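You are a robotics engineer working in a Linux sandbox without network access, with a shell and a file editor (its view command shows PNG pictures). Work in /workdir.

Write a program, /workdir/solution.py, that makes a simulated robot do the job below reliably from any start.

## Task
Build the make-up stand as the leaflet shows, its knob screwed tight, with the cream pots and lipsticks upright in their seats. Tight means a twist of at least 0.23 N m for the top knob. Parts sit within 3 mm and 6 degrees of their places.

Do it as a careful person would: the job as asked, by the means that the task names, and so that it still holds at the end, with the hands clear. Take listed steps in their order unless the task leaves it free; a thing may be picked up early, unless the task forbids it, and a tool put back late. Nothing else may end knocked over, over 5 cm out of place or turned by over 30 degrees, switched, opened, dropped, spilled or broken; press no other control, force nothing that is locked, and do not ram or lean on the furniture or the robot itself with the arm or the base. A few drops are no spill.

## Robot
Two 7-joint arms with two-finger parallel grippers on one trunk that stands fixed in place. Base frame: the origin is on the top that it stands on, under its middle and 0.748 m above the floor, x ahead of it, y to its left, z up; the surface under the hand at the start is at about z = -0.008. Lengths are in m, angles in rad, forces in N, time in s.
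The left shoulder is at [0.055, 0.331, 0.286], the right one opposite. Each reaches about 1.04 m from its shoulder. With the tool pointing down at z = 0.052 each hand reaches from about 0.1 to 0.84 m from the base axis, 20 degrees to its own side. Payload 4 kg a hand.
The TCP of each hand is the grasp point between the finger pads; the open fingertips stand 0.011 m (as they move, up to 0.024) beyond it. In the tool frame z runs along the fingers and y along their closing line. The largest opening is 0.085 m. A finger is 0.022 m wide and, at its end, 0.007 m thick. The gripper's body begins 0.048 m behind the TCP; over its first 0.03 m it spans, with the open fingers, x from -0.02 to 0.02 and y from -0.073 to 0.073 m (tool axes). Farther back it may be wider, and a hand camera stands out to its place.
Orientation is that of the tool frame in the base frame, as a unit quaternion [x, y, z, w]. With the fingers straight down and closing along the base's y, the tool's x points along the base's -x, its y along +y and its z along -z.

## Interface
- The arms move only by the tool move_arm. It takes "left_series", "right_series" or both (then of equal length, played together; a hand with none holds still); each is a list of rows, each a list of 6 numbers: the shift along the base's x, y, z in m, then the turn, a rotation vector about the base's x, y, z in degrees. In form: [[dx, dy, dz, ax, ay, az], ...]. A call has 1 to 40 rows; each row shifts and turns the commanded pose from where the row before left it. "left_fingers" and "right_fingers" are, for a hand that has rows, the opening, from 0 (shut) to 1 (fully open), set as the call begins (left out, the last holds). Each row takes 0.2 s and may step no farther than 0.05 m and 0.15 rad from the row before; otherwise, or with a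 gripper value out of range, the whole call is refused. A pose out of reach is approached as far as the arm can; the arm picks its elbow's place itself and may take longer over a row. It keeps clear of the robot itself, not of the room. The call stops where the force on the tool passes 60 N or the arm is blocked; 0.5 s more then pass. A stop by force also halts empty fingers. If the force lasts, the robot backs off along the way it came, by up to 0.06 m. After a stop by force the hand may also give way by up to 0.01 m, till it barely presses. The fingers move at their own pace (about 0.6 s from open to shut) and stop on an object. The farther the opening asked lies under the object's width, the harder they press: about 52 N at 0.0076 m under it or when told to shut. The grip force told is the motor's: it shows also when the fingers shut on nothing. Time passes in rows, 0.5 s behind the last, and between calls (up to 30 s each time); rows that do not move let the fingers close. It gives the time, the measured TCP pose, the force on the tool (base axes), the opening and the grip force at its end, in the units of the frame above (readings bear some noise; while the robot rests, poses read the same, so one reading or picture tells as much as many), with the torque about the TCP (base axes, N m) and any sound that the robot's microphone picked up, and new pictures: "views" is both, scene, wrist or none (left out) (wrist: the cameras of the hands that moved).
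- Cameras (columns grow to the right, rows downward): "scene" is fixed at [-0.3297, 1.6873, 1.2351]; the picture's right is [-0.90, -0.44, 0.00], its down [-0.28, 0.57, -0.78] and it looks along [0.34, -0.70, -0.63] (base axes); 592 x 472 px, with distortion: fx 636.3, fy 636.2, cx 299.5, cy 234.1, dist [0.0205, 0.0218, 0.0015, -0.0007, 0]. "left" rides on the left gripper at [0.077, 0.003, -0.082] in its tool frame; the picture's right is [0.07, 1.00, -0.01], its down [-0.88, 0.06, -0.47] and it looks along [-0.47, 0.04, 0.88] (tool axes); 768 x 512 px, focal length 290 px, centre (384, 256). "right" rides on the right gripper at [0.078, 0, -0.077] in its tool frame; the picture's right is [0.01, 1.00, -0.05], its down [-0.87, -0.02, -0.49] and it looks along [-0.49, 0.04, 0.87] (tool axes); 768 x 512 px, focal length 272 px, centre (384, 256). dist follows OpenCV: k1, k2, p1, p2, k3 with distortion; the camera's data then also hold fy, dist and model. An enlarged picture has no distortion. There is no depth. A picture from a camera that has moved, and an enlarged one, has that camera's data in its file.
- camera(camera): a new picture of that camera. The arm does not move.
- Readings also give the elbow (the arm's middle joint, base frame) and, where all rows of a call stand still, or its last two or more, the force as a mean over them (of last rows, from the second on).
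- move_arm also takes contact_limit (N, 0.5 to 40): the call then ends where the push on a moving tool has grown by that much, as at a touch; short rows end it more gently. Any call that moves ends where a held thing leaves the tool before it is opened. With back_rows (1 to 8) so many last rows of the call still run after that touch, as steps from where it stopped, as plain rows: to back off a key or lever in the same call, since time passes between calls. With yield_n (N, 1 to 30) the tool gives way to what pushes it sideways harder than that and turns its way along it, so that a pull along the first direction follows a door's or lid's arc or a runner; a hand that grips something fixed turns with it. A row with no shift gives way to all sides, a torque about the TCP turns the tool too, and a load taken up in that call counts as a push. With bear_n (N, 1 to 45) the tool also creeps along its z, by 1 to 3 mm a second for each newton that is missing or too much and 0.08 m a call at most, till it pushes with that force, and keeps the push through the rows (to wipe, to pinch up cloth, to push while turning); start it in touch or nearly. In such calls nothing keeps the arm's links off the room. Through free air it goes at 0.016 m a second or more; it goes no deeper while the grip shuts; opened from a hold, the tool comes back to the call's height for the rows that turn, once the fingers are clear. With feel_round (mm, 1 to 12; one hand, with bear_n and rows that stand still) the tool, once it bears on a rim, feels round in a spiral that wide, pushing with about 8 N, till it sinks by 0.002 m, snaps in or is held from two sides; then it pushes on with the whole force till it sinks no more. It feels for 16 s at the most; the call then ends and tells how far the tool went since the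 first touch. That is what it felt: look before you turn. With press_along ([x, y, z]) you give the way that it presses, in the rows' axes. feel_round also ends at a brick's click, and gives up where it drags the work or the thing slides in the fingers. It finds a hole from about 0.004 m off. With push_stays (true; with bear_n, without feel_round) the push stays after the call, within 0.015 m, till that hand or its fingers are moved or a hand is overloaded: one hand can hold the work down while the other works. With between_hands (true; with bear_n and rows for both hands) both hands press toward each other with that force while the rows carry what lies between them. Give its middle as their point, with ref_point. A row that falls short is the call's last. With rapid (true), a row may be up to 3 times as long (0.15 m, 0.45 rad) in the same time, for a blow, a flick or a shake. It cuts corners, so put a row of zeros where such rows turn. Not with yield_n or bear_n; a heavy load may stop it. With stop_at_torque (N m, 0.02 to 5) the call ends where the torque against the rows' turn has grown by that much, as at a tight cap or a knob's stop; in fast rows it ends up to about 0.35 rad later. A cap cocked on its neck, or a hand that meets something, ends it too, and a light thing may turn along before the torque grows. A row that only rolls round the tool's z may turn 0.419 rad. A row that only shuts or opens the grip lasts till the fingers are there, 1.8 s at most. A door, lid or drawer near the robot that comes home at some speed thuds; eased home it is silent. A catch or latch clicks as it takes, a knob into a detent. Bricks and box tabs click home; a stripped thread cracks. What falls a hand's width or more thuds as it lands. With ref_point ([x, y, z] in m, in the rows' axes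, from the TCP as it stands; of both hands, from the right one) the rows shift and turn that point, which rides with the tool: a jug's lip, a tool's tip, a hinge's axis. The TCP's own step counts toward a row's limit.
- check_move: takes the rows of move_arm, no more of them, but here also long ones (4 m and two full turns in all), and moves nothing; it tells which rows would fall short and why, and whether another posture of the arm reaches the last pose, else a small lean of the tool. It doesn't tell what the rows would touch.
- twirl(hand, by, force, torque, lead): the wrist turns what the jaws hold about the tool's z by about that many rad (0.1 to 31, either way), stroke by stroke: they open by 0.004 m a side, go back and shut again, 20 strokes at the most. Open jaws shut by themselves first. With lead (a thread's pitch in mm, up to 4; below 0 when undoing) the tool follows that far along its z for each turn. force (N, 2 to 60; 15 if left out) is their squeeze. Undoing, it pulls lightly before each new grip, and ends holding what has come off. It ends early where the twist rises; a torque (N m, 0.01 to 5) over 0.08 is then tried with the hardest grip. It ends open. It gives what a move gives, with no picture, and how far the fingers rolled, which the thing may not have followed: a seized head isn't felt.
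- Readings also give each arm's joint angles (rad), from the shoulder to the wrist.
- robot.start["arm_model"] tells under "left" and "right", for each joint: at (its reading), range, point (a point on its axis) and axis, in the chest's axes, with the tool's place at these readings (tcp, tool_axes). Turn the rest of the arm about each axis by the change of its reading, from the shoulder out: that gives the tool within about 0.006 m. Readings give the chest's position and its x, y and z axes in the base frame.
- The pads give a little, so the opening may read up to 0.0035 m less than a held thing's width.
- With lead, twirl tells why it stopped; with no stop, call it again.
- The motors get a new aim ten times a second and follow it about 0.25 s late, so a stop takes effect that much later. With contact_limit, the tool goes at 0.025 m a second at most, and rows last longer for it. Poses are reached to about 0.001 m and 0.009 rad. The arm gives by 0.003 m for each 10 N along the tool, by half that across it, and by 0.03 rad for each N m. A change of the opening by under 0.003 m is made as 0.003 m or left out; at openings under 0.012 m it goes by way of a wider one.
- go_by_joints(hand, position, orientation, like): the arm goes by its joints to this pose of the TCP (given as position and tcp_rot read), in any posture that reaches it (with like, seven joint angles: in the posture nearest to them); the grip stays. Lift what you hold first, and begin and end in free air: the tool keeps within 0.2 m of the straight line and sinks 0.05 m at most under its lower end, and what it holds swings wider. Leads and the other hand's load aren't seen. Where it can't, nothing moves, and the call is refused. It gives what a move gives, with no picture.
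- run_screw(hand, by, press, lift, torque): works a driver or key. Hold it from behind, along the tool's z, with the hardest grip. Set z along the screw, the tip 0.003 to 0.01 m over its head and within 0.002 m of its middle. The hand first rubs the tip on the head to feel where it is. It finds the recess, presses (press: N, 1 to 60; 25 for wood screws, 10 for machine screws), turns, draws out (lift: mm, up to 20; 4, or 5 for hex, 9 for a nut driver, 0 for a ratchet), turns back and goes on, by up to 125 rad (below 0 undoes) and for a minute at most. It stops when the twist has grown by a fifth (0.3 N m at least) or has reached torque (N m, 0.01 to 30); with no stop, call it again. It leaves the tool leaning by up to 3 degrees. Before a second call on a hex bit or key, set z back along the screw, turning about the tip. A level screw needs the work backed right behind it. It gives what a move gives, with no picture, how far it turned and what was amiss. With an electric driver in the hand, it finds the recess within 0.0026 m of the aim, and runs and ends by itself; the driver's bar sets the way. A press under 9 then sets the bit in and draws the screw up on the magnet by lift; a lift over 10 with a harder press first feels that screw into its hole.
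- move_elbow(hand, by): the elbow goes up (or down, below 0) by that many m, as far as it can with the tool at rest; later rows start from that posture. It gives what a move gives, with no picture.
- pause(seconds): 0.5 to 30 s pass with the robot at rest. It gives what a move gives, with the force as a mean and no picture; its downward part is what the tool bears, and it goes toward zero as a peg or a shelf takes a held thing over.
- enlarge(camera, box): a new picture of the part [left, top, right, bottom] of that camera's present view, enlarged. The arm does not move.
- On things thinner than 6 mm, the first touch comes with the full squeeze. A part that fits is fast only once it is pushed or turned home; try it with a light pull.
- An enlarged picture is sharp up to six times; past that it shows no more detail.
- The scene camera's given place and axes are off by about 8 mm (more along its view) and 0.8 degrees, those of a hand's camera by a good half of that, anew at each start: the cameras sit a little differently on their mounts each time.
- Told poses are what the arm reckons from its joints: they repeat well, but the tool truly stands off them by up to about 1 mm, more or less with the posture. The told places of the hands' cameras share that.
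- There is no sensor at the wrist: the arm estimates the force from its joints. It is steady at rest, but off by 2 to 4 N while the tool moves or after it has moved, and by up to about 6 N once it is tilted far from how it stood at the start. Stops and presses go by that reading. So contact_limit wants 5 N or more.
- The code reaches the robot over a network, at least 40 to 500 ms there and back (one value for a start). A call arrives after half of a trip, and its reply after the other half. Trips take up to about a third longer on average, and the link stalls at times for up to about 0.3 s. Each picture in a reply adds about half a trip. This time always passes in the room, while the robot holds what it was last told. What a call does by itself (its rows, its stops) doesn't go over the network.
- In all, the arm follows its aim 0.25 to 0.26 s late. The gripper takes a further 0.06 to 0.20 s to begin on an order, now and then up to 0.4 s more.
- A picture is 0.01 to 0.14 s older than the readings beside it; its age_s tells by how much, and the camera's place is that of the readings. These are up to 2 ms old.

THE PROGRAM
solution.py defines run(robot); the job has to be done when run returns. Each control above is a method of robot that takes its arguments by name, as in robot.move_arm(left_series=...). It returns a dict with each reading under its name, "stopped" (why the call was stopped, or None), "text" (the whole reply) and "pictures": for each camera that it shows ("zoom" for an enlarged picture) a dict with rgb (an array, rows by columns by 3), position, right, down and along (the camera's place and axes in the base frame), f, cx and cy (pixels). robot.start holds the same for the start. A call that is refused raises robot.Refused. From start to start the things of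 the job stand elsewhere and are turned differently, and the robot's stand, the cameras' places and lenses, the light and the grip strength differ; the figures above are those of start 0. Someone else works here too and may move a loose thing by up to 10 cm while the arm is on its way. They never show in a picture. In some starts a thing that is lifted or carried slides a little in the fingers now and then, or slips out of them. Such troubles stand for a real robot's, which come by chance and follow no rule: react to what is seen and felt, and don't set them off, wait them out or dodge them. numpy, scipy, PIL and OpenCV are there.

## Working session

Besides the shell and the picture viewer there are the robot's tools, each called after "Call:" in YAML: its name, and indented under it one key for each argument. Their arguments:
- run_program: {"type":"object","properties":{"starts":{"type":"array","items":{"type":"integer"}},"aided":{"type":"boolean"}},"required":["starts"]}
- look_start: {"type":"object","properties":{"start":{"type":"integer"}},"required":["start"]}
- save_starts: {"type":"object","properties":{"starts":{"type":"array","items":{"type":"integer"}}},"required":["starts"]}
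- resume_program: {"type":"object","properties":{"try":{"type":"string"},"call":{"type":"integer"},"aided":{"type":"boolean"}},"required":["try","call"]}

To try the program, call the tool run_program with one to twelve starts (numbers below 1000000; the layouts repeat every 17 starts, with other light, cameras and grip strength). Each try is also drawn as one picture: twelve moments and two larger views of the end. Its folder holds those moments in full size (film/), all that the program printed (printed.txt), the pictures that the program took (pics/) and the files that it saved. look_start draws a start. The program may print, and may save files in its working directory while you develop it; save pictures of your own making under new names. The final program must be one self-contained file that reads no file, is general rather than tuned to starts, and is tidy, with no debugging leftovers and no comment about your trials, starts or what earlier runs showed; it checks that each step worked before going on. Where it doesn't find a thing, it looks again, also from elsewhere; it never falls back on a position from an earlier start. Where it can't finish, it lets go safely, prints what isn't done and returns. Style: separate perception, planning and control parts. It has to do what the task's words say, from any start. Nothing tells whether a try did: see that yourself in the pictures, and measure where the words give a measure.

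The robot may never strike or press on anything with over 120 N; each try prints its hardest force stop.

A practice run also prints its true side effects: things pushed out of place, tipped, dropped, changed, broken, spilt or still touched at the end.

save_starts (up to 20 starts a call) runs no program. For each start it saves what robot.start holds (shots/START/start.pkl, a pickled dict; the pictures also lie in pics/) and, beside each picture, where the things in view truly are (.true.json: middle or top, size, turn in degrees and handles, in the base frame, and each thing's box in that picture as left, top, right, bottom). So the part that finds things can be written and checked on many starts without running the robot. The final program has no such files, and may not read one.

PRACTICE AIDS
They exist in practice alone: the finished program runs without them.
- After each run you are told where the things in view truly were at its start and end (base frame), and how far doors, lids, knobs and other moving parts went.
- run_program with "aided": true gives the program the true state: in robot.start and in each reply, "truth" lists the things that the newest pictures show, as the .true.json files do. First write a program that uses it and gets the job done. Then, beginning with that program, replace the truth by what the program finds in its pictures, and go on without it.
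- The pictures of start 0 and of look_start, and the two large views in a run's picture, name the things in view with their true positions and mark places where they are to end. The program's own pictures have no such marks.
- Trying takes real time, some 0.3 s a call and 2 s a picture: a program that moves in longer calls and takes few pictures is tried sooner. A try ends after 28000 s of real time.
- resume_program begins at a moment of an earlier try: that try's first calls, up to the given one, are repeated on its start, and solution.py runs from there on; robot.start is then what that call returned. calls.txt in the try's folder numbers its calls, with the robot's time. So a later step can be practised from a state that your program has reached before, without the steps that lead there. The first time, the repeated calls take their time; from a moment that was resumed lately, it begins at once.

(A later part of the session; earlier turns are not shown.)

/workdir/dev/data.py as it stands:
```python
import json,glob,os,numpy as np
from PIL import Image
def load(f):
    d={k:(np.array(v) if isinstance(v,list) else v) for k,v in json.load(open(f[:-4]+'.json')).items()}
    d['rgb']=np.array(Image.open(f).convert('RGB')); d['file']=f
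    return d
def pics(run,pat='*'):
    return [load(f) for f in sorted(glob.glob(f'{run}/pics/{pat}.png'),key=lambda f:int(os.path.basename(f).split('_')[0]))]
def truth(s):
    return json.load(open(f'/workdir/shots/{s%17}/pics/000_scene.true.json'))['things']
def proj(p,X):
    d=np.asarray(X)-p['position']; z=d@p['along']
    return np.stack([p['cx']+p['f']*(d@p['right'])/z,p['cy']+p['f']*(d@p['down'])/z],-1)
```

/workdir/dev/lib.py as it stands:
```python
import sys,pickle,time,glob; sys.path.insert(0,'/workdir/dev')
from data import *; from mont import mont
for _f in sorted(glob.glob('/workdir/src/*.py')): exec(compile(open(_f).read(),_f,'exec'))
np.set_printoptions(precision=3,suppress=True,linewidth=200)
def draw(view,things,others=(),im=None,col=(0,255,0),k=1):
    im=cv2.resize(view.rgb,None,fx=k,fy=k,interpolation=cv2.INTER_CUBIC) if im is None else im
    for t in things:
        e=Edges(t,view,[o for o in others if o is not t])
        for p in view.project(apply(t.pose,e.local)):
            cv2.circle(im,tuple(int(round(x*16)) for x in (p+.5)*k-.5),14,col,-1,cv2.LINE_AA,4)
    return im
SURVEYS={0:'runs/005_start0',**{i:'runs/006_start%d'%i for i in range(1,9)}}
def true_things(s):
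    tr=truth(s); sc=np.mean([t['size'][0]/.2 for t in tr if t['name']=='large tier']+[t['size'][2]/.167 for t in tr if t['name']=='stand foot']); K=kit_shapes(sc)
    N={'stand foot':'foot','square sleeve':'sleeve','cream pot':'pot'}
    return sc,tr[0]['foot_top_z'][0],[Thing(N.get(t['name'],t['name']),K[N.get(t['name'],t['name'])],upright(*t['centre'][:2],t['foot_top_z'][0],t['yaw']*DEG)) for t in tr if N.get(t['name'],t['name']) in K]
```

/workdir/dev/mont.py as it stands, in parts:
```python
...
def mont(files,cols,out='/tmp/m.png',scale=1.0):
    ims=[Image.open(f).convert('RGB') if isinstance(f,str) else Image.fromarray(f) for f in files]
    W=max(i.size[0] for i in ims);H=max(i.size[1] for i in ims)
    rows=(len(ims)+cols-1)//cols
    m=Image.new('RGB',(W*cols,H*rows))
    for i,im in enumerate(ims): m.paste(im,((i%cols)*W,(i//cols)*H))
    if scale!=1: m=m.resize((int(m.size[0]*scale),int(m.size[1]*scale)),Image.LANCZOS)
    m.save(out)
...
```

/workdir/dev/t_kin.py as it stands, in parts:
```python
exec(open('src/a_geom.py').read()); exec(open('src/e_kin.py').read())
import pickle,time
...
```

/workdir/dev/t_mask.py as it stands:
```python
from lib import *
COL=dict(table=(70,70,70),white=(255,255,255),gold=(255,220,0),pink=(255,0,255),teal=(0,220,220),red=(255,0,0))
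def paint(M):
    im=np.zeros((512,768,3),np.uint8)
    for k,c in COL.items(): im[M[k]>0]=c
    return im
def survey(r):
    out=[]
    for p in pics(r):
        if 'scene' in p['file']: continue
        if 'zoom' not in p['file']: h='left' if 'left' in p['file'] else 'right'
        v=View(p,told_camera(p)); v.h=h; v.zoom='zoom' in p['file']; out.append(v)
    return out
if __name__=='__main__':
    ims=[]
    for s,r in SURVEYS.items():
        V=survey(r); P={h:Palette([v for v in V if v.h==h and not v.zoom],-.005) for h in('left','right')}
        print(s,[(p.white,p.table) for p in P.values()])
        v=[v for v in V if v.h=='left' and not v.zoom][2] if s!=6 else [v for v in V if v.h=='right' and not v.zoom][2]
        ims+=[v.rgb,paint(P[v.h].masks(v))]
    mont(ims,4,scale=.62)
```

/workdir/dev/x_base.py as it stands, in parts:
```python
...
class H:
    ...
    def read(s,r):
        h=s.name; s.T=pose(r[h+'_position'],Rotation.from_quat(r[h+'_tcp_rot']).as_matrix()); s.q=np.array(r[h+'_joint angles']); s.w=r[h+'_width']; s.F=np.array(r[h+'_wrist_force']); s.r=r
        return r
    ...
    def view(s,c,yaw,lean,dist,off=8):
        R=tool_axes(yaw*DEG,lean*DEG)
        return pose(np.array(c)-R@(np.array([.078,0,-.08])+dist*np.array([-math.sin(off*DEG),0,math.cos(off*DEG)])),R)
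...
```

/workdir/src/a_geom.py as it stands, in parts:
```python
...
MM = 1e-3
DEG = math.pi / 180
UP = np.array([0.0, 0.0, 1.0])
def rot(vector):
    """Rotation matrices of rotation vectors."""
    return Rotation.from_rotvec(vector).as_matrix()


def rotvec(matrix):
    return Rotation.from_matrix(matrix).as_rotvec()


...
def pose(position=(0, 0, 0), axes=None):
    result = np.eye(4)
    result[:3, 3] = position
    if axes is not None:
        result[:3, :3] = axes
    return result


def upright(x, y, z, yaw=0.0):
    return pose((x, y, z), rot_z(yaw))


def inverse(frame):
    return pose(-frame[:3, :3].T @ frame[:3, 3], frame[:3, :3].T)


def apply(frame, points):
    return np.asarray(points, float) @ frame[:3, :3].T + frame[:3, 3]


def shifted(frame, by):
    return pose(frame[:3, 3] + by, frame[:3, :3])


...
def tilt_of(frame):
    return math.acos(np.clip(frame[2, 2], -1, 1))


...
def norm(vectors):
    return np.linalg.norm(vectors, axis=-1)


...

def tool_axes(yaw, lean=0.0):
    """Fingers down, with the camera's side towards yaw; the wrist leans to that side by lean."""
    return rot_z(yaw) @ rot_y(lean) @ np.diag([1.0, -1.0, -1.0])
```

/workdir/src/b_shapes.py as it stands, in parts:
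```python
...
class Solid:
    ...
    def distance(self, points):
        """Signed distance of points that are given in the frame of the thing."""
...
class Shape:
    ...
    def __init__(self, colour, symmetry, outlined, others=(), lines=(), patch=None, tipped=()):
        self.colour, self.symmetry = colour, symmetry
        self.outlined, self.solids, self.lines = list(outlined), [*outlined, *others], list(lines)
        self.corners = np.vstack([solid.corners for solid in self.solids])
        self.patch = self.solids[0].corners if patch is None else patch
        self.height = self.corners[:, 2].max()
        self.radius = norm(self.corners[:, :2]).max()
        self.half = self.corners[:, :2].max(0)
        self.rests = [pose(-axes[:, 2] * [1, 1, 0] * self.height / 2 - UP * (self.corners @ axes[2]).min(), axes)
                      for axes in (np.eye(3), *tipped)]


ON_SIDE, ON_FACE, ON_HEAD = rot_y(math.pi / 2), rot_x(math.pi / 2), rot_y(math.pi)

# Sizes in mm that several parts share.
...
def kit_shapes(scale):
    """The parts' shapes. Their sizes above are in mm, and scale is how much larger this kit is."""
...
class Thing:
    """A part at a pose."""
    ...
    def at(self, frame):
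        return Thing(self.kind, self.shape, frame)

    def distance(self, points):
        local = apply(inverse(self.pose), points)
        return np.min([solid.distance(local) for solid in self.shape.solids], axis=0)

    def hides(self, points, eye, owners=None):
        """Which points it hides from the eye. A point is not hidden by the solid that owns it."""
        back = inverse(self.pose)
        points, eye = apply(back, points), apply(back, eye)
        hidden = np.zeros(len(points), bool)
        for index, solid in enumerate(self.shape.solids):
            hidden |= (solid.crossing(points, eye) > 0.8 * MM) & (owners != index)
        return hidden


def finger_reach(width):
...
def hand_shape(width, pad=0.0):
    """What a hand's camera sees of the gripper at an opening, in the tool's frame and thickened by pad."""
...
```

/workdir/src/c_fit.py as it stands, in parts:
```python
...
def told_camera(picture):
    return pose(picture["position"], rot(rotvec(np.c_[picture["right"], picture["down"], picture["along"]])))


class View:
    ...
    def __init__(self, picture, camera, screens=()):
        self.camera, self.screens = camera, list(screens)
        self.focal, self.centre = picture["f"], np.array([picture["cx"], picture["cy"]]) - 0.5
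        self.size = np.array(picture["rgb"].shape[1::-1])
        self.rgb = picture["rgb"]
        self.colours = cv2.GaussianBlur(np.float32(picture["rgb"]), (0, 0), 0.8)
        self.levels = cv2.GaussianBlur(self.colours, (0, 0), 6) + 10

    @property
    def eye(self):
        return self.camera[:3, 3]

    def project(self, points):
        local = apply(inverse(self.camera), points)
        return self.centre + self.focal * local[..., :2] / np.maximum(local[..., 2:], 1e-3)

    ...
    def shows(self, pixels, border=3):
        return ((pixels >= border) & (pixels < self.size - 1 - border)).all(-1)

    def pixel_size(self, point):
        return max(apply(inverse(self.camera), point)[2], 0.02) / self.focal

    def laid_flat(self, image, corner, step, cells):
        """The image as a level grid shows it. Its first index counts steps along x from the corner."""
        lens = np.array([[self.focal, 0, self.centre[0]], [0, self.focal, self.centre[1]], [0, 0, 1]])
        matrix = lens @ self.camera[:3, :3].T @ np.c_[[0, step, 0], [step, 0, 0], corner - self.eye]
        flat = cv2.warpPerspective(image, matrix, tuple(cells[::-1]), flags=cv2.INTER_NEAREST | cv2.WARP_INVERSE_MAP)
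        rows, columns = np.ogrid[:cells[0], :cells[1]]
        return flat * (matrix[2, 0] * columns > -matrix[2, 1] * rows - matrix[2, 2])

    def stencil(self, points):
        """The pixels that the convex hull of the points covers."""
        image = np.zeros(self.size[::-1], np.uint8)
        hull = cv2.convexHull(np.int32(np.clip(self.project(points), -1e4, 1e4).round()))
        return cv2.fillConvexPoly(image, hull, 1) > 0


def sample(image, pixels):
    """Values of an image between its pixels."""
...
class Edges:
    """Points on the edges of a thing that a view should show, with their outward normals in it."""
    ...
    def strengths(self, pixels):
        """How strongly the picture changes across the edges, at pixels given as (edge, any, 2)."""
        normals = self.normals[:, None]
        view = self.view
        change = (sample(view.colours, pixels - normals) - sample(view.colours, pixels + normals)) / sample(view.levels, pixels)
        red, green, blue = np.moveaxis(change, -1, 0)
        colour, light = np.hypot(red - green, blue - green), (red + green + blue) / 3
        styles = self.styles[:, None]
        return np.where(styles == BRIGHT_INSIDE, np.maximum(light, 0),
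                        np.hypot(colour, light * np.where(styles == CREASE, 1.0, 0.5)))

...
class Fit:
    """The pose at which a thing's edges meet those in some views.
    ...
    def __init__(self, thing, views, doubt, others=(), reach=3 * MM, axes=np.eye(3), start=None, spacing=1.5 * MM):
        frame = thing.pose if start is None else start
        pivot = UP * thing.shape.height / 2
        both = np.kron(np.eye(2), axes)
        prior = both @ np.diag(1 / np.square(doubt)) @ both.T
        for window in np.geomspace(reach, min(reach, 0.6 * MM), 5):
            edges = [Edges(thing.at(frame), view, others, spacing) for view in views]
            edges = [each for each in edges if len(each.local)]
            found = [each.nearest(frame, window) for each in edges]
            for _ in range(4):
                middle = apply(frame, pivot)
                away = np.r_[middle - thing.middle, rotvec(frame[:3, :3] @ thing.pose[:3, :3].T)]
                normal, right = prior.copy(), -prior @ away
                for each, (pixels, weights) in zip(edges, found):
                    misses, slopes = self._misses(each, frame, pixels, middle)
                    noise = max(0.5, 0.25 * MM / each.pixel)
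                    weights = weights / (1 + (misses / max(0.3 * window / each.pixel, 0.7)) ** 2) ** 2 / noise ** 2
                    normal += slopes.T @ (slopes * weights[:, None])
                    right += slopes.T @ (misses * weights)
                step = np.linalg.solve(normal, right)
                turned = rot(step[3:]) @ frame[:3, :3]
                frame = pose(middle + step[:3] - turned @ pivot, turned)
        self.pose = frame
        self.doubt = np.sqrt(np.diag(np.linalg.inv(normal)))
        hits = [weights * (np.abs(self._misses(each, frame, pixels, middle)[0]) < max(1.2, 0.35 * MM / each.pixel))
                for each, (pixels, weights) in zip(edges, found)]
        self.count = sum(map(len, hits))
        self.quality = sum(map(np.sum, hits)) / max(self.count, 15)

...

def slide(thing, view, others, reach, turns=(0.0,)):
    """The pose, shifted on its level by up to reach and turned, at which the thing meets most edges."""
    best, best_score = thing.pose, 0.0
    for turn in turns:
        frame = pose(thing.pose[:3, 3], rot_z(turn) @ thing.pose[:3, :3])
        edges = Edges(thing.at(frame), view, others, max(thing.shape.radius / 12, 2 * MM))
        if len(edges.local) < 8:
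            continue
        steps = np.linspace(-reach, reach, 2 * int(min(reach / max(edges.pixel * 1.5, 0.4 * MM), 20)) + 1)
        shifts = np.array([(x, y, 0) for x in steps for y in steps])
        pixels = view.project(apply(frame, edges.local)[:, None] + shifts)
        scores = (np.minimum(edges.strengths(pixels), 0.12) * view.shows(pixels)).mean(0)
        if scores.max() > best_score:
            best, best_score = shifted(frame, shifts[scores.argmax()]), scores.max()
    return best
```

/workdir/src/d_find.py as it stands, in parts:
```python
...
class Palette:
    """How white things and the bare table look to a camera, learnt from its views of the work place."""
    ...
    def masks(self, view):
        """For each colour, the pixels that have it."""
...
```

View /tmp/m2.png

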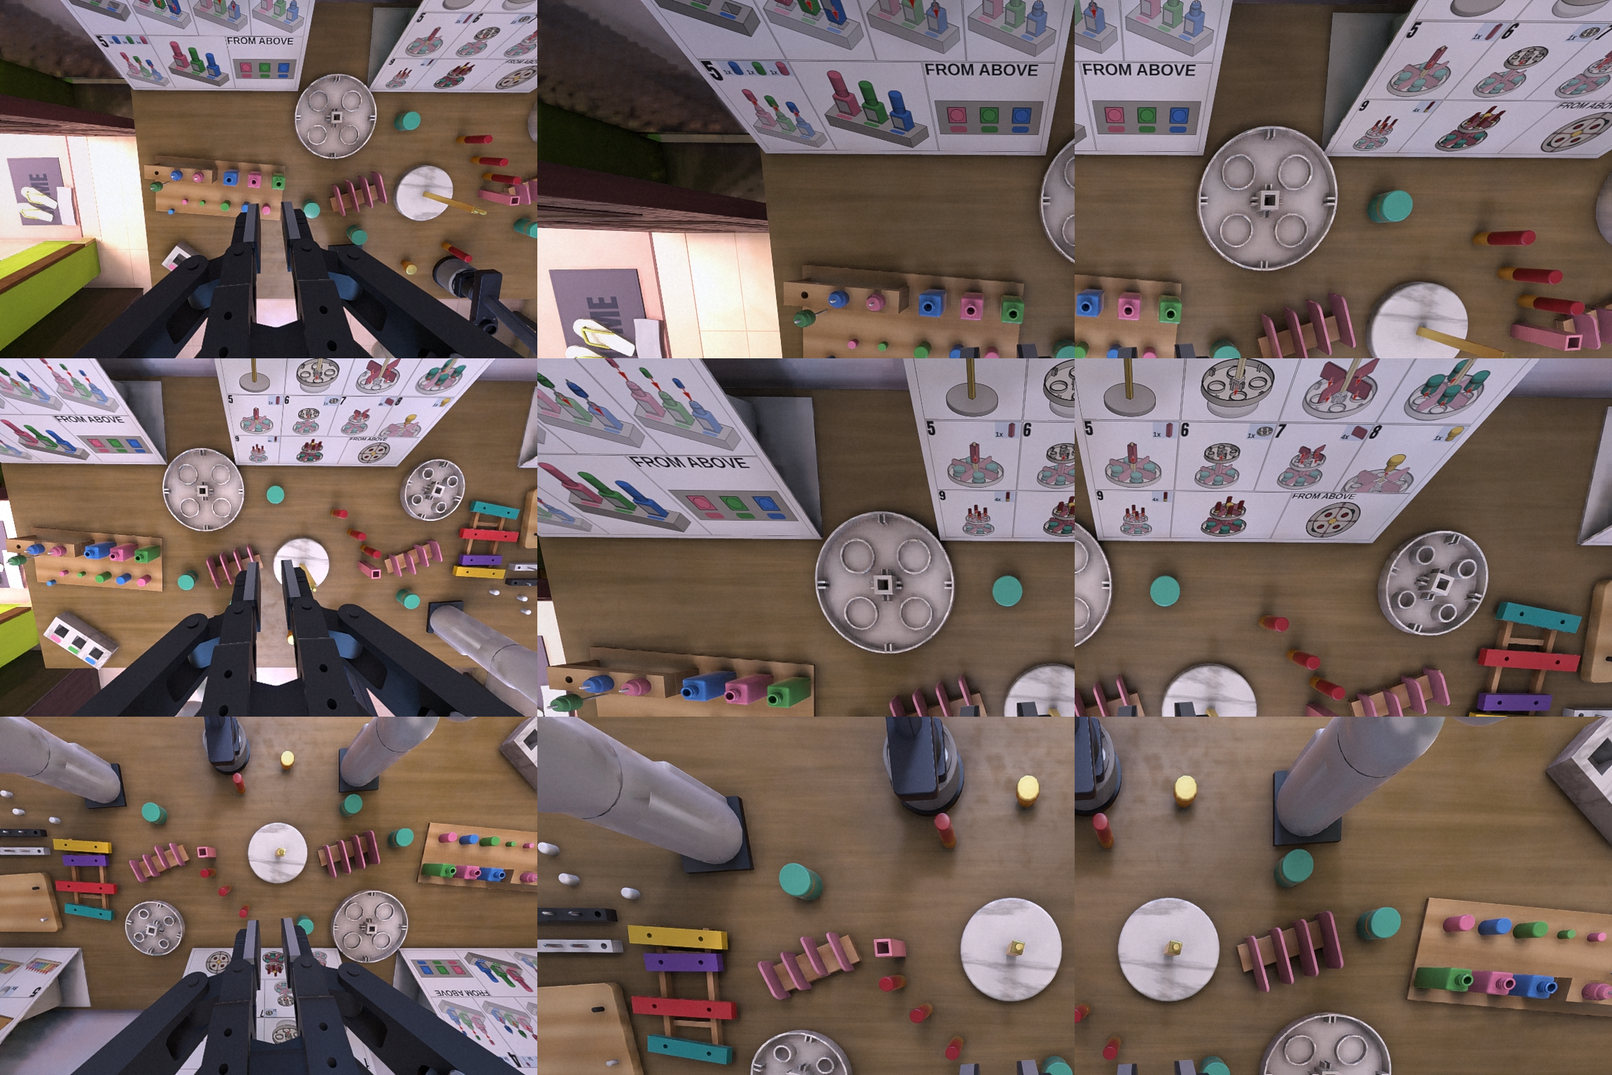

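```bash
cd /workdir && python - <<'E'
import re
s=open('src/c_fit.py').read()
s=s.replace("""        self.levels = cv2.GaussianBlur(self.colours, (0, 0), 6) + 10
""","""        self.levels = cv2.GaussianBlur(cv2.pyrDown(cv2.pyrDown(self.colours)), (0, 0), 1.4) + 10
""")
s=s.replace("""        change = (sample(view.colours, pixels - normals) - sample(view.colours, pixels + normals)) / sample(view.levels, pixels)
        red, green, blue = np.moveaxis(change, -1, 0)
""","""        change = sample(view.colours, pixels - normals) - sample(view.colours, pixels + normals)
        red, green, blue = np.moveaxis(change / sample(view.levels, pixels / 4), -1, 0)
""")
open('src/c_fit.py','w').write(s)
s=open('src/d_find.py').read()
s=s.rstrip('\n')+'''


def blobs(view, mask, height, core):
    """The patches of a mask below the camera, as if they lay at a height, where they are wider than twice core.

    Yields the middle, the direction, half the length and half the width of each.
    """
    reach, step = 0.8 * (view.eye[2] - height), max(MM, core / 20)
    corner, cells = np.r_[view.eye[:2] - reach, height], max(int(2 * reach / step), 3)
    flat = np.pad(view.laid_flat(mask, corner, step, (cells, cells))[1:-1, 1:-1], 1)
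    outlines = cv2.findContours(flat, cv2.RETR_LIST, cv2.CHAIN_APPROX_SIMPLE)[0]
    for outline in outlines:
        if cv2.contourArea(outline) * step ** 2 < (4 * core) ** 2:
            cv2.fillPoly(flat, [outline], 1)
    depth = cv2.distanceTransform(flat, cv2.DIST_L2, 5) * step
    labels, _ = ndimage.label(depth > core)
    for number, window in enumerate(ndimage.find_objects(labels), 1):
        inside = labels[window] == number
        points = (np.argwhere(inside) + [window[0].start, window[1].start]) * step + corner[:2]
        spread = points - points.mean(0)
        along = np.linalg.eigh(spread.T @ spread)[1][:, 1]
        yield (np.r_[points.mean(0), height], math.atan2(along[1], along[0]), np.ptp(spread @ along) / 2 + core,
               depth[window][inside].max())


def guesses(kind, shape, view, mask, level):
    """Rough poses of a part, standing or lying on a level, that would explain patches of its colour."""
    for rest in shape.rests:
        patch = apply(rest, shape.patch)
        centre, (long, wide, high) = (patch.max(0) + patch.min(0)) / 2, np.ptp(patch, axis=0) / 2
        least, most = min(long, wide), max(long, wide)
        for middle, direction, length, width in blobs(view, mask, level + centre[2], 0.6 * least):
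            smear = high * norm((middle - view.eye)[:2]) / (view.eye[2] - middle[2]) + 3 * MM
            if 0.75 * most < length < 1.25 * math.hypot(long, wide) + smear and 0.75 * least < width < 1.25 * least + smear:
                if rest is not shape.rests[0]:
                    turns = np.arange(0, 360, 180 if most > 1.6 * least else 20)
                elif shape.symmetry == 4:
                    turns = np.arange(0, 90, 5 if shape.radius > 0.05 else 10)
                else:
                    turns = np.zeros(1)
                yield [Thing(kind, shape, upright(*middle, direction + turn) @ shifted(rest, -centre)) for turn in turns * DEG]


'''
open('src/d_find.py','w').write(s)
s=open('src/c_fit.py').read()
i=s.index('def slide(')
s=s[:i]+'''def slide(things, view, others, reach):
    """That of the things which meets most edges when it is shifted on its level by up to reach, so shifted."""
    best, best_score = things[0], 0.0
    for thing in things:
        edges = Edges(thing, view, others, max(thing.shape.radius / 16, 2 * MM))
        if len(edges.local) < 8:
            continue
        steps = np.linspace(-reach, reach, 2 * int(np.clip(reach / (edges.pixel * 1.5), 1, 16)) + 1)
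        shifts = np.array([(x, y, 0) for x in steps for y in steps])
        pixels = view.project(apply(thing.pose, edges.local)[:, None] + shifts)
        scores = (np.minimum(edges.strengths(pixels), 0.12) * view.shows(pixels)).mean(0)
        if scores.max() > best_score:
            best, best_score = thing.at(shifted(thing.pose, shifts[scores.argmax()])), scores.max()
    return best


'''
open('src/c_fit.py','w').write(s)
E
cat > dev/t_det.py <<'E'
from t_mask import *
from scipy.optimize import least_squares
# calibrate the survey views from truth so that detection can be tested
def calibrated(s):
    f='/workdir/dev/svcal%d.pkl'%s
    V=survey(SURVEYS[s]); sc,z,T=true_things(s)
    st=pickle.load(open('shots/%d/start.pkl'%s,'rb'))
    for v in V:
        h=v.h; mount=inverse(pose(st[h+'_position'],Rotation.from_quat(st[h+'_tcp_rot']).as_matrix()))@told_camera(st['pictures'][h])
        v.screens=[Thing('hand',hand_shape(.0136,.002),v.camera@inverse(mount))]
    if not os.path.exists(f):
        C={}
        for h in('left','right'):
            obs=[]
            for v in V:
                if v.h!=h or not v.zoom: continue
                for t in T:
                    if 'tier' in t.kind and v.shows(v.project(t.corners)).all():
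                        ft=Fit(t,[v],[.01]*3+[.02]*3,start=slide([t],v,(),.016).pose)
                        if ft.quality>.7: obs.append((v.camera,inverse(v.camera)@ft.pose,t.pose))
            def res(x):
                X=pose(x[:3],rot(x[3:6])); r=[]
                for Cm,O,W in obs:
                    M=Cm@X@O; r.append(np.r_[(M[:3,3]-W[:3,3])/.7e-3,rotvec(M[:3,:3]@W[:3,:3].T)/5e-3])
                return np.r_[np.ravel(r),x/.006]
            o=least_squares(res,np.zeros(6),loss='soft_l1'); C[h]=pose(o.x[:3],rot(o.x[3:])); print(s,h,len(obs),o.x*1e3,np.abs(o.fun).mean())
        pickle.dump(C,open(f,'wb'))
    C=pickle.load(open(f,'rb'))
    for v in V: v.camera=v.camera@C[v.h]
    P={h:Palette([v for v in V if v.h==h and not v.zoom],z) for h in('left','right')}
    for v in V: v.masks=P[v.h].masks(v)
    return V,sc,z,T
if __name__=='__main__':
  for s in map(int,sys.argv[1:]):
    V,sc,z,T=calibrated(s); K=kit_shapes(sc); Z=[v for v in V if v.zoom]
    for kind,shape in K.items():
        t0=time.time(); out=[]
        for v in Z:
            for g in guesses(kind,shape,v,v.masks[shape.colour],z):
                t=slide(g,v,(),4*MM); f=Fit(t,[v],[.003,.003,.003 if 'div' in kind else .0005,.01,.01,.1],spacing=max(1.5*MM,shape.radius/25))
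                t=t.at(f.pose); share=v.masks[shape.colour][v.stencil(apply(t.pose,shape.patch))].mean()
                out.append((f.quality,share,t))
        out.sort(key=lambda o:-o[0]*o[1]); cl=[]
        for q,sh,t in out:
            for c in cl:
                if norm(c[0][2].middle-t.middle)<.012: c.append((q,sh,t)); break
            else: cl.append([(q,sh,t)])
        print(s,kind,'%.1fs'%(time.time()-t0),' | '.join('%.2f %.2f n%d%s%s'%(c[0][0],c[0][1],len(c),' L' if tilt_of(c[0][2].pose)>.5 else '',' T' if any(x.kind==kind and norm(x.middle-c[0][2].middle)<.006 for x in T) else '') for c in cl[:8]))
E
python dev/t_det.py 0 3
```

```text
0 left 3 [-2.912  0.515  5.538  4.916  2.782  4.069] 0.5578153384318237
0 right 2 [ 1.052 -1.244 -0.046 -2.081 -3.569 -1.743] 0.2660996755639251
0 foot 0.3s 0.68 0.99 n4 | 0.23 0.82 n1 | 0.18 0.81 n1 | 0.17 0.85 n1
0 large tier 1.0s 0.99 1.00 n1 T | 0.24 0.62 n4 | 0.16 0.79 n1 | 0.13 0.79 n1
0 small tier 1.0s 0.99 0.99 n4 T | 0.17 0.85 n1 | 0.17 0.82 n1 | 0.15 0.76 n1
0 long divider 0.5s 1.00 1.00 n3 | 1.00 1.00 n3 T | 1.00 1.00 n3 T | 0.87 0.82 n2 T | 0.77 0.79 n2 L | 0.77 0.78 n2 L | 0.72 0.82 n1 L | 0.65 0.73 n1 L
0 short divider 0.6s 1.00 0.91 n6 T | 1.00 0.90 n2 T | 0.99 0.91 n2 T | 0.89 0.97 n1 | 0.95 0.91 n6 | 0.90 0.74 n1 L | 0.69 0.96 n1 | 0.58 0.93 n1 L
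0 sleeve 0.7s 1.00 1.00 n2 T | 0.66 1.00 n1 L | 0.47 1.00 n1 L | 0.49 0.72 n1 L | 0.50 0.67 n1 L | 0.48 0.67 n1 L | 0.33 0.95 n2 | 0.37 0.76 n1
0 pot 1.2s 1.00 1.00 n10 L | 0.96 0.97 n11 | 0.95 0.96 n6 T | 0.72 0.88 n3 T | 0.67 0.91 n2 L | 0.45 0.85 n4 L | 0.39 0.91 n1 L | 0.37 0.90 n1 L
0 lipstick 0.4s 0.99 0.77 n2 T | 0.97 0.78 n5 | 0.86 0.79 n2 T | 0.98 0.68 n1 | 0.83 0.76 n1 L | 0.67 0.79 n1 L | 0.69 0.73 n1 L | 0.48 1.00 n1 L
0 knob 1.8s 0.89 1.00 n3 L | 0.84 0.92 n5 | 0.46 0.97 n1 L | 0.52 0.64 n2 L | 0.37 0.85 n1 L | 0.58 0.53 n1 L | 0.31 0.98 n2 | 0.33 0.89 n1 L
3 left 3 [-0.668  3.179 -3.539  0.802 -1.922  1.661] 0.4266078355657159
3 right 3 [-1.314  0.24   1.369  0.818 -6.024  8.482] 0.46716790740023456
3 foot 0.5s 0.96 0.97 n2 T | 0.80 0.99 n3 | 0.23 0.88 n1 | 0.19 0.91 n1 | 0.15 0.90 n1 | 0.14 0.90 n1 | 0.14 0.89 n1 | 0.11 0.78 n1
3 large tier 0.9s 1.00 0.99 n2 T | 0.17 0.91 n1 | 0.15 0.84 n1 | 0.14 0.86 n1 | 0.19 0.56 n1
3 small tier 1.5s 0.99 0.99 n3 T | 0.33 0.96 n2 | 0.20 0.87 n1 | 0.16 0.88 n1 | 0.13 0.89 n1 | 0.13 0.90 n1 | 0.13 0.80 n1 | 0.10 0.90 n1
3 long divider 0.6s 0.99 0.91 n3 T | 0.95 0.86 n3 T | 0.90 0.90 n3 T | 0.89 0.87 n2 T | 0.72 0.79 n2 L | 0.56 0.71 n1 L | 0.56 0.70 n1 L | 0.48 0.81 n2 L
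3 short divider 1.0s 1.00 0.97 n7 T | 1.00 0.95 n5 T | 1.00 0.93 n7 T | 1.00 0.91 n3 | 0.95 0.94 n5 T | 0.89 0.86 n1 | 0.75 0.99 n1 | 1.00 0.74 n2
3 sleeve 1.7s 1.00 0.97 n5 T | 0.83 1.00 n2 L | 0.72 0.97 n1 L | 0.59 0.91 n1 | 0.50 1.00 n2 L | 0.53 0.93 n4 | 0.45 1.00 n1 L | 0.49 0.85 n1 L
3 pot 1.6s 1.00 1.00 n10 L T | 0.94 0.90 n5 | 0.86 0.88 n7 | 0.84 0.87 n4 T | 0.61 0.93 n2 L | 0.61 0.90 n1 L | 0.59 0.93 n1 L | 0.70 0.69 n6 L
3 lipstick 0.5s 1.00 0.92 n6 | 0.99 0.79 n6 T | 1.00 0.73 n5 T | 0.99 0.67 n3 | 0.61 0.73 n1 L | 0.41 0.65 n2 L | 0.46 0.51 n1 L | 0.40 0.57 n2 L
3 knob 2.1s 0.91 0.95 n3 | 0.70 0.93 n2 L | 0.60 0.92 n1 | 0.70 0.79 n12 L | 0.58 0.91 n8 | 0.54 0.93 n1 | 0.51 0.95 n2 L | 0.58 0.63 n1 L
```

```bash
cd /workdir && python - <<'E'
s=open('src/d_find.py').read()
s=s.rstrip('\n')+'''


def witnesses(thing, views, count=3):
    """The sharpest views that show the thing whole, each from another place."""
    corners, chosen = thing.corners[::7], []
    for view in sorted(views, key=lambda view: view.pixel_size(thing.middle) * norm(view.eye - thing.middle)):
        if len(chosen) < count and view.shows(view.project(corners)).all() and \\
                all(norm(view.eye - other.eye) > 0.04 for other in chosen) and \\
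                all(screen.hides(corners, view.eye).mean() < 0.3 for screen in view.screens):
            chosen.append(view)
    return chosen


def colour_share(thing, view):
    """How much of the thing shows in its own colour."""
    return view.masks[thing.shape.colour][view.stencil(apply(thing.pose, thing.shape.patch))].mean()


def loose_doubt(thing, shift):
    """How far a part on the table may be from its pose. A divider may sit askew in its rack."""
    return [shift, shift, 0.004, 0.1, 0.1, 0.1] if "divider" in thing.kind else [shift, shift, 0.0005, 0.004, 0.004, 0.1]


def overlap(first, second):
    return min(first.distance(apply(second.pose, second.shape.core)).min(),
               second.distance(apply(first.pose, first.shape.core)).min()) < 1.5 * MM


def recognise(shapes, views, known, level):
    """Parts other than the known ones that two views or more agree on, as (score, thing), the surest first."""
    found = []
    for view, (kind, shape) in itertools.product(views, shapes.items()):
        spacing = max(1.5 * MM, shape.radius / 25)
        for options in guesses(kind, shape, view, level):
            sure = known + [thing for score, thing in found if score > 0.85]
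            if any(norm(thing.middle - options[0].middle) < 0.11 and overlap(thing, options[0]) for thing in sure):
                continue
            thing = slide(options, view, (), 4 * MM)
            first = Fit(thing, [view], loose_doubt(thing, 0.003), spacing=spacing)
            seen_in = witnesses(thing, views)
            if first.quality > 0.5 and len(seen_in) > 1:
                fit = Fit(thing, seen_in, loose_doubt(thing, 0.003), known, start=first.pose, spacing=spacing)
                thing = thing.at(fit.pose)
                share = np.mean([colour_share(thing, each) for each in seen_in])
                found.append((fit.quality * min(share / 0.75, 1), thing))
    kept = []
    for score, thing in sorted(found, key=lambda each: -each[0]):
        if not any(overlap(thing, other) for other in known + [other for _, other in kept]):
            kept.append((score, thing))
    return kept


'''
s=s.replace("def guesses(kind, shape, view, mask, level):","def guesses(kind, shape, view, level):").replace("blobs(view, mask, level + centre[2]","blobs(view, view.masks[shape.colour], level + centre[2]")
open('src/d_find.py','w').write(s)
s=open('src/b_shapes.py').read()
s=s.replace("""        self.rests = [""","""        self.core = np.array(list(itertools.product((-0.6, 0, 0.6), (-0.6, 0, 0.6), (0.15, 0.5, 0.9)))) * [*self.half, self.height]
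        self.rests = [""")
s=s.replace("""        back = inverse(self.pose)
        points, eye = apply(back, points), apply(back, eye)
        hidden = np.zeros(len(points), bool)
        for index""","""        hidden = np.zeros(len(points), bool)
        if not passes(points, eye, self.middle, math.hypot(self.shape.radius, self.shape.height / 2)).any():
            return hidden
        back = inverse(self.pose)
        points, eye = apply(back, points), apply(back, eye)
        for index""")
s=s.replace("self.height = self.corners[:, 2].max()","self.height = max(self.corners[:, 2].max(), np.ptp(self.corners[:, 2]))") if False else s
s=s.replace("math.hypot(self.shape.radius, self.shape.height / 2)","self.shape.bound")
s=s.replace("""        self.half = self.corners[:, :2].max(0)
""","""        self.half = self.corners[:, :2].max(0)
        self.bound = norm(self.corners - UP * self.height / 2).max()
""")
open('src/b_shapes.py','w').write(s)
s=open('src/a_geom.py').read()
s=s.replace('''def tool_axes(''','''def passes(points, eye, centre, radius):
    """Which of the lines from the points to the eye pass through a ball."""
    rays = points - eye
    share = np.clip(rays @ (centre - eye) / np.maximum((rays ** 2).sum(-1), 1e-12), 0, 1)
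    return norm(eye + share[:, None] * rays - centre) < radius


def tool_axes(''')
open('src/a_geom.py','w').write(s)
s=open('dev/t_det.py').read()
s=s[:s.index("if __name__")]+'''if __name__=='__main__':
  for s in map(int,sys.argv[1:]):
    V,sc,z,T=calibrated(s); K=kit_shapes(sc); t0=time.time()
    F=recognise(K,[v for v in V if v.zoom]+[v for v in V if not v.zoom],[],z)
    print(s,'%.1fs'%(time.time()-t0),' || '.join(k[:7]+': '+' '.join('%.2f%s%s'%(q,'L' if tilt_of(t.pose)>.5 else '','T' if any(x.kind==k and norm(x.middle-t.middle)<.006 for x in T) else '') for q,t in F if t.kind==k and q>.3) for k in K))
'''
open('dev/t_det.py','w').write(s)
E
python dev/t_det.py 0 1 2 3 4 5 6 7 8
```

```text
0 21.8s foot:  || large t: 0.82T || small t: 0.99T || long di: 0.81T 0.81T 0.78T 0.78T 0.71L 0.60L || short d: 0.83T 0.80 0.79 0.77 0.52 0.40L 0.40T 0.39L || sleeve: 0.90T || pot: 0.86 0.79T 0.71 0.59T || lipstic: 0.88T 0.80 0.66T 0.56 || knob: 0.67 0.46 0.38 0.33L
1 left 3 [ 4.544  3.292  4.139 -1.885  4.448  0.608] 0.3267996133110092
1 right 4 [-1.61  -2.364 12.719 -6.758 -1.706  2.547] 0.5541050777921079
1 26.3s foot: 0.96T || large t: 0.99T || small t: 0.99T || long di: 0.96T 0.93T 0.88T 0.74T 0.64L 0.54L 0.31 || short d: 0.88T 0.84T 0.83T 0.80T 0.52 0.41 || sleeve: 0.96T 0.50 || pot: 0.88T 0.81 0.79 0.77T 0.30 || lipstic: 0.93 0.86T 0.86T 0.80 || knob: 0.89 0.30L
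2 left 4 [ 0.33  -5.801 -0.899 -4.93  -0.919  3.45 ] 0.39206748040959105
2 right 3 [-1.884 -2.911 -4.604  4.95   4.557 -0.29 ] 0.42679160426567936
2 31.0s foot: 0.75T || large t: 0.42T || small t: 0.85T || long di: 0.97T 0.96T 0.93T 0.91T 0.58L 0.53L 0.53L || short d: 0.90T 0.87T 0.85T 0.84T 0.38L 0.38 0.36L || sleeve: 0.78T 0.42 || pot: 0.87 0.85 0.75T 0.68T 0.41 0.37L || lipstic: 0.95 0.86 0.85T 0.61T || knob: 0.89
3 32.8s foot: 0.92T || large t: 0.81T || small t: 0.90T || long di: 0.93T 0.89T 0.88T 0.79T 0.74L 0.69L 0.58L 0.37 || short d: 0.86 0.85T 0.84T 0.76 0.49L 0.33 || sleeve: 0.87T 0.51 || pot: 0.85 0.80 0.76T 0.74T 0.32 0.31 || lipstic: 0.90T 0.87 0.79T 0.66 || knob: 0.44 0.39L 0.33L
4 left 3 [ 2.133 -2.897  2.449  0.068 -1.019  2.326] 0.25955527832827247
4 right 3 [-0.782 -3.956  4.488 -0.307 -3.43  -4.899] 0.6866815051949144
4 33.1s foot: 0.76T || large t: 0.89T || small t: 0.90T || long di: 0.84T 0.68L 0.57T 0.57T 0.57T 0.49L || short d: 0.94T 0.80T 0.75T 0.64T 0.41 0.41 0.33 || sleeve: 0.94T 0.71L 0.42 || pot: 0.90 0.83T 0.83T 0.82 || lipstic: 0.88T 0.85T 0.82 0.81 0.43L || knob: 0.77 0.41
5 left 4 [ 1.141  4.151 -4.761  0.372 -3.855  2.692] 0.760453324028371
5 right 2 [-1.152 -2.414  3.298  4.657  4.346  2.229] 0.4008747516944802
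5 33.9s foot: 0.93T || large t: 0.81T || small t: 0.99T || long di: 0.96T 0.88T 0.82T 0.82T 0.40L 0.38L 0.36 0.34 || short d: 0.98T 0.83T 0.77 0.69 0.63 0.57 0.40L || sleeve: 0.94T 0.41 || pot: 0.82T 0.82 0.82T 0.68 0.36 || lipstic: 0.86 0.84 0.77T 0.72T || knob: 0.77
6 left 4 [  0.913  -8.42    9.718 -15.563   6.754   4.396] 0.9850265292931915
6 right 1 [ 2.745  4.136 -3.415 -0.218  2.671 -0.691] 0.24474131892738019
6 37.0s foot: 0.87T || large t:  || small t: 0.73T || long di: 0.84T 0.58T 0.31T || short d: 0.85T 0.81T 0.78T 0.42 || sleeve: 0.98T 0.49 0.40L || pot: 0.83T 0.77 0.76 0.76T || lipstic: 0.66 0.59T 0.49 0.41T || knob: 0.46 0.41L 0.31
7 left 3 [ 1.779  0.153  8.75  -0.93   5.278 -1.388] 0.35984556289327546
7 right 4 [ 0.262 -0.896  6.454  5.147  5.383 -0.509] 0.3517899937223213
7 24.5s foot: 0.89T || large t: 0.98T || small t: 0.94T || long di: 0.92T 0.89T 0.88T 0.87T 0.58L 0.51L 0.49L 0.46L || short d: 0.88T 0.88T 0.87T 0.86T 0.78 0.41L 0.40 0.39L 0.34 || sleeve: 0.99T || pot: 0.90T 0.85T 0.83 0.79 0.32 || lipstic: 0.95 0.87T 0.72T 0.56 || knob: 0.87
8 left 4 [ 4.316 -0.956  2.971 -3.14   5.787 -5.511] 0.5016685780120796
8 right 2 [-5.015  2.249 -5.167 -4.446 -5.027  6.386] 0.4924745528272474
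8 25.2s foot: 0.88T || large t: 0.99T || small t: 0.99T || long di: 0.91 0.90 0.80T 0.79T 0.58L 0.47L || short d: 0.89T 0.89T 0.87 0.70T 0.46L 0.43L 0.39L 0.39L || sleeve: 0.97T || pot: 0.82 0.79T 0.79 0.76T 0.33L || lipstic: 0.93 0.87 0.87T 0.86T || knob: 0.62
```

```bash
cd /workdir && python - <<'E'
s=open('src/d_find.py').read()
i=s.index('def recognise(')
s=s[:i]+'''def appraise(thing, views, known):
    """The thing fitted to the views, and a score for how well they show its edges and its colour."""
    spacing = max(1.5 * MM, thing.shape.radius / 25)
    thing = thing.at(Fit(thing, views, loose_doubt(thing, 0.003), known, spacing=spacing).pose)
    edges = [Fit(thing, [view], [0.001] * 3 + [0.003] * 3, known, 1.2 * MM, spacing=spacing).quality for view in views]
    return np.mean(edges) * min(max(colour_share(thing, view) for view in views) / 0.75, 1), thing


def recognise(shapes, views, known, level):
    """Parts other than the known ones that two views or more agree on, as (score, thing), the surest first."""
    found = []
    for view, (kind, shape) in itertools.product([view for view in views if view.enlarged], shapes.items()):
        for options in guesses(kind, shape, view, level):
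            sure = known + [thing for score, thing in found if score > 0.9]
            if any(overlap(thing, options[0]) for thing in sure):
                continue
            thing = slide(options, view, (), 4 * MM)
            first = Fit(thing, [view], loose_doubt(thing, 0.003), spacing=max(2 * MM, shape.radius / 20))
            seen_in = witnesses(thing, views) if first.quality > 0.55 else []
            if len(seen_in) > 1:
                found.append(appraise(thing.at(first.pose), seen_in, sure))
    kept = []
    for score, thing in sorted(found, key=lambda each: 0.1 * (tilt_of(each[1].pose) > 0.5) - each[0]):
        if not any(overlap(thing, other) for other in known + [other for _, other in kept]):
            kept.append((score, thing))
    return kept


'''
s=s.replace('''def overlap(first, second):
    return min(first.distance(apply(second.pose, second.shape.core)).min(),
               second.distance(apply(first.pose, first.shape.core)).min()) < 1.5 * MM
''','''def overlap(first, second):
    """Whether two things claim the same room."""
    return norm(first.middle - second.middle) < first.shape.bound + second.shape.bound and any(
        one.distance(apply(other.pose, other.shape.core)).min() < MM for one, other in ((first, second), (second, first)))
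''')
open('src/d_find.py','w').write(s)
s=open('src/b_shapes.py').read()
s=s.replace("""        self.core = np.array(list(itertools.product((-0.6, 0, 0.6), (-0.6, 0, 0.6), (0.15, 0.5, 0.9)))) * [*self.half, self.height]
""","""        inside = np.mgrid[-0.8:0.8:7j, -0.8:0.8:7j, 0.05:0.9:6j].reshape(3, -1).T * [*self.half, self.height]
        self.core = inside[self.distance(inside) < 0]
""")
s=s.replace("""                      for axes in (np.eye(3), *tipped)]
""","""                      for axes in (np.eye(3), *tipped)]

    def distance(self, points):
        return np.min([solid.distance(points) for solid in self.solids], axis=0)
""")
s=s.replace("""        local = apply(inverse(self.pose), points)
        return np.min([solid.distance(local) for solid in self.shape.solids], axis=0)
""","""        return self.shape.distance(apply(inverse(self.pose), points))
""")
open('src/b_shapes.py','w').write(s)
s=open('src/c_fit.py').read()
s=s.replace("np.geomspace(reach, min(reach, 0.6 * MM), 5)","np.geomspace(reach, 0.6 * MM, 5 if reach > 1.5 * MM else 2)")
s=s.replace("""        self.rgb = picture["rgb"]
""","""        self.rgb = picture["rgb"]
        self.enlarged = self.focal > 0.5 * self.size[0]
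""")
open('src/c_fit.py','w').write(s)
E
sed -i 's/<.006 for x in T/<.008 for x in T/' dev/t_det.py
(python dev/t_det.py 0 1 2 3 4 > /tmp/a.txt &  python dev/t_det.py 5 6 7 8 >/tmp/b.txt; wait; cat /tmp/a.txt /tmp/b.txt)
```

```text
0 14.5s foot:  || large t: 0.89T || small t: 0.99T || long di: 0.94T 0.88T 0.85T 0.83T 0.69L 0.58L || short d: 0.87T 0.82T 0.78 0.73T 0.54 0.38L || sleeve: 0.99T || pot: 0.88 0.79 0.76T 0.72T || lipstic: 0.84 0.84T 0.80T 0.78 || knob: 0.83 0.42
1 16.1s foot: 0.96T || large t: 0.99T || small t: 0.99T || long di: 0.95T 0.89T 0.79T 0.57L || short d: 1.00 0.92T 0.89T 0.88T 0.80T 0.41 0.34 || sleeve: 0.97T 0.39 || pot: 0.87T 0.83 0.79 0.77T 0.31 0.30L || lipstic: 0.96 0.94T 0.76 0.67T || knob: 0.91
2 13.2s foot:  || large t:  || small t: 0.99T || long di: 0.98T 0.98T 0.93T 0.70T 0.58L 0.49L || short d: 0.95T 0.93T 0.93T 0.90T 0.43 0.40 0.38 0.34 0.32 || sleeve: 0.95T 0.67L || pot: 0.88 0.83T 0.81 0.74T || lipstic: 0.84 0.80T 0.64 0.64T || knob: 0.90 0.37 0.35
3 17.9s foot: 0.94T || large t: 0.98T || small t: 0.99T || long di: 0.90T 0.89T 0.89T 0.80T 0.69L 0.62L || short d: 0.95T 0.89T 0.89T 0.88T 0.64 0.52L 0.37 0.35 0.36L || sleeve: 0.99T 0.57L || pot: 0.88T 0.82 0.76 0.75T 0.38 0.35 || lipstic: 0.91 0.89 0.86T 0.73T || knob: 0.62 0.31
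4 16.4s foot: 0.95T || large t: 0.98T || small t: 0.95T || long di: 0.91T 0.91T 0.80T 0.62T 0.66L 0.51L 0.41L 0.33L || short d: 1.00T 0.94T 0.89T 0.84T || sleeve: 0.99T 0.35 || pot: 0.89 0.84T 0.79 0.76T 0.31 || lipstic: 0.89T 0.83 0.81T 0.80 || knob: 0.82
5 17.4s foot: 0.94T || large t: 0.95T || small t: 0.99T || long di: 0.95T 0.88T 0.83T 0.72T 0.47L 0.42L || short d: 0.98T 0.87T 0.82T 0.79T 0.43L || sleeve: 0.92T 0.44 || pot: 0.86T 0.85 0.79 0.74T 0.39 || lipstic: 0.68T 0.66T 0.54 0.51 || knob: 0.77
6 17.3s foot: 0.91T || large t:  || small t: 0.98T || long di: 0.92T 0.84T 0.76T || short d: 1.00 0.93T 0.89T 0.86T 0.67T 0.55T 0.49 || sleeve: 0.98T 0.49 0.51L || pot: 0.86T 0.84T 0.75 0.72 || lipstic: 0.67 0.65 0.57T 0.55T || knob: 0.62
7 15.6s foot: 0.94T || large t: 0.98T || small t: 0.97T || long di: 0.92T 0.89T 0.89T 0.87T 0.47 0.51L || short d: 0.89T 0.89T 0.87T 0.85T 0.77 0.42 0.49L 0.40L || sleeve: 0.99T 0.65L 0.56L 0.45 0.38L || pot: 0.93T 0.77 0.76T 0.73 || lipstic: 0.83 0.80T 0.73T 0.64 || knob: 0.90
8 14.9s foot: 0.94T || large t: 0.99T || small t: 0.99T || long di: 0.91 0.88T 0.78T 0.74T 0.61L 0.51L 0.47L || short d: 0.89T 0.89T 0.89T 0.76T 0.52L 0.41 0.38 0.37L || sleeve: 1.00T || pot: 0.79 0.78T 0.75T 0.75 || lipstic: 0.89 0.82T 0.82 0.76T || knob: 0.75 0.38
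```

```bash
cd /workdir && cat > /tmp/t.py <<'E'
import sys; sys.path.insert(0,'/workdir/dev')
from lib import *
ims=[]
for s in [0,2,5,9,11,13,100,101,102,103,104,105]:
    p=load('shots/%d/pics/000_scene.png'%s); p['f']=p.get('f',p.get('fx'))
    k=3; im=cv2.resize(p['rgb'],None,fx=k,fy=k,interpolation=cv2.INTER_CUBIC)
    def dot(X,c): cv2.circle(im,tuple(np.int32(proj(p,X)*k)),3,c,-1)
    for x in np.arange(-.15,.16,.05):
        dot([x,0,.1],(255,0,0) if x>0.01 else (0,255,0))
    for z in np.arange(0,.8,.1): dot([0,0,z],(255,255,0)); dot([-.25*(z-.1),0,z],(0,255,255))
    c=np.int32(proj(p,[0,0,.15])*k); im=np.pad(im,((600,600),(600,600),(0,0)))
    ims.append(im[c[1]+600-270:c[1]+600+270,c[0]+600-230:c[0]+600+230])
mont([i for i in ims if i.shape==(540,460,3)][:8],4,scale=.8)
st=pickle.load(open('shots/0/start.pkl','rb')); print(st['arm_model']['left']['range'])
E
python /tmp/t.py
```

```text
[[-3.05433, 3.05433], [-2.19911, 2.19911], [-3.05433, 3.05433], [0.03491, 2.53073], [-3.05433, 3.05433], [-2.04204, 2.04204], [-3.05433, 3.05433]]
```

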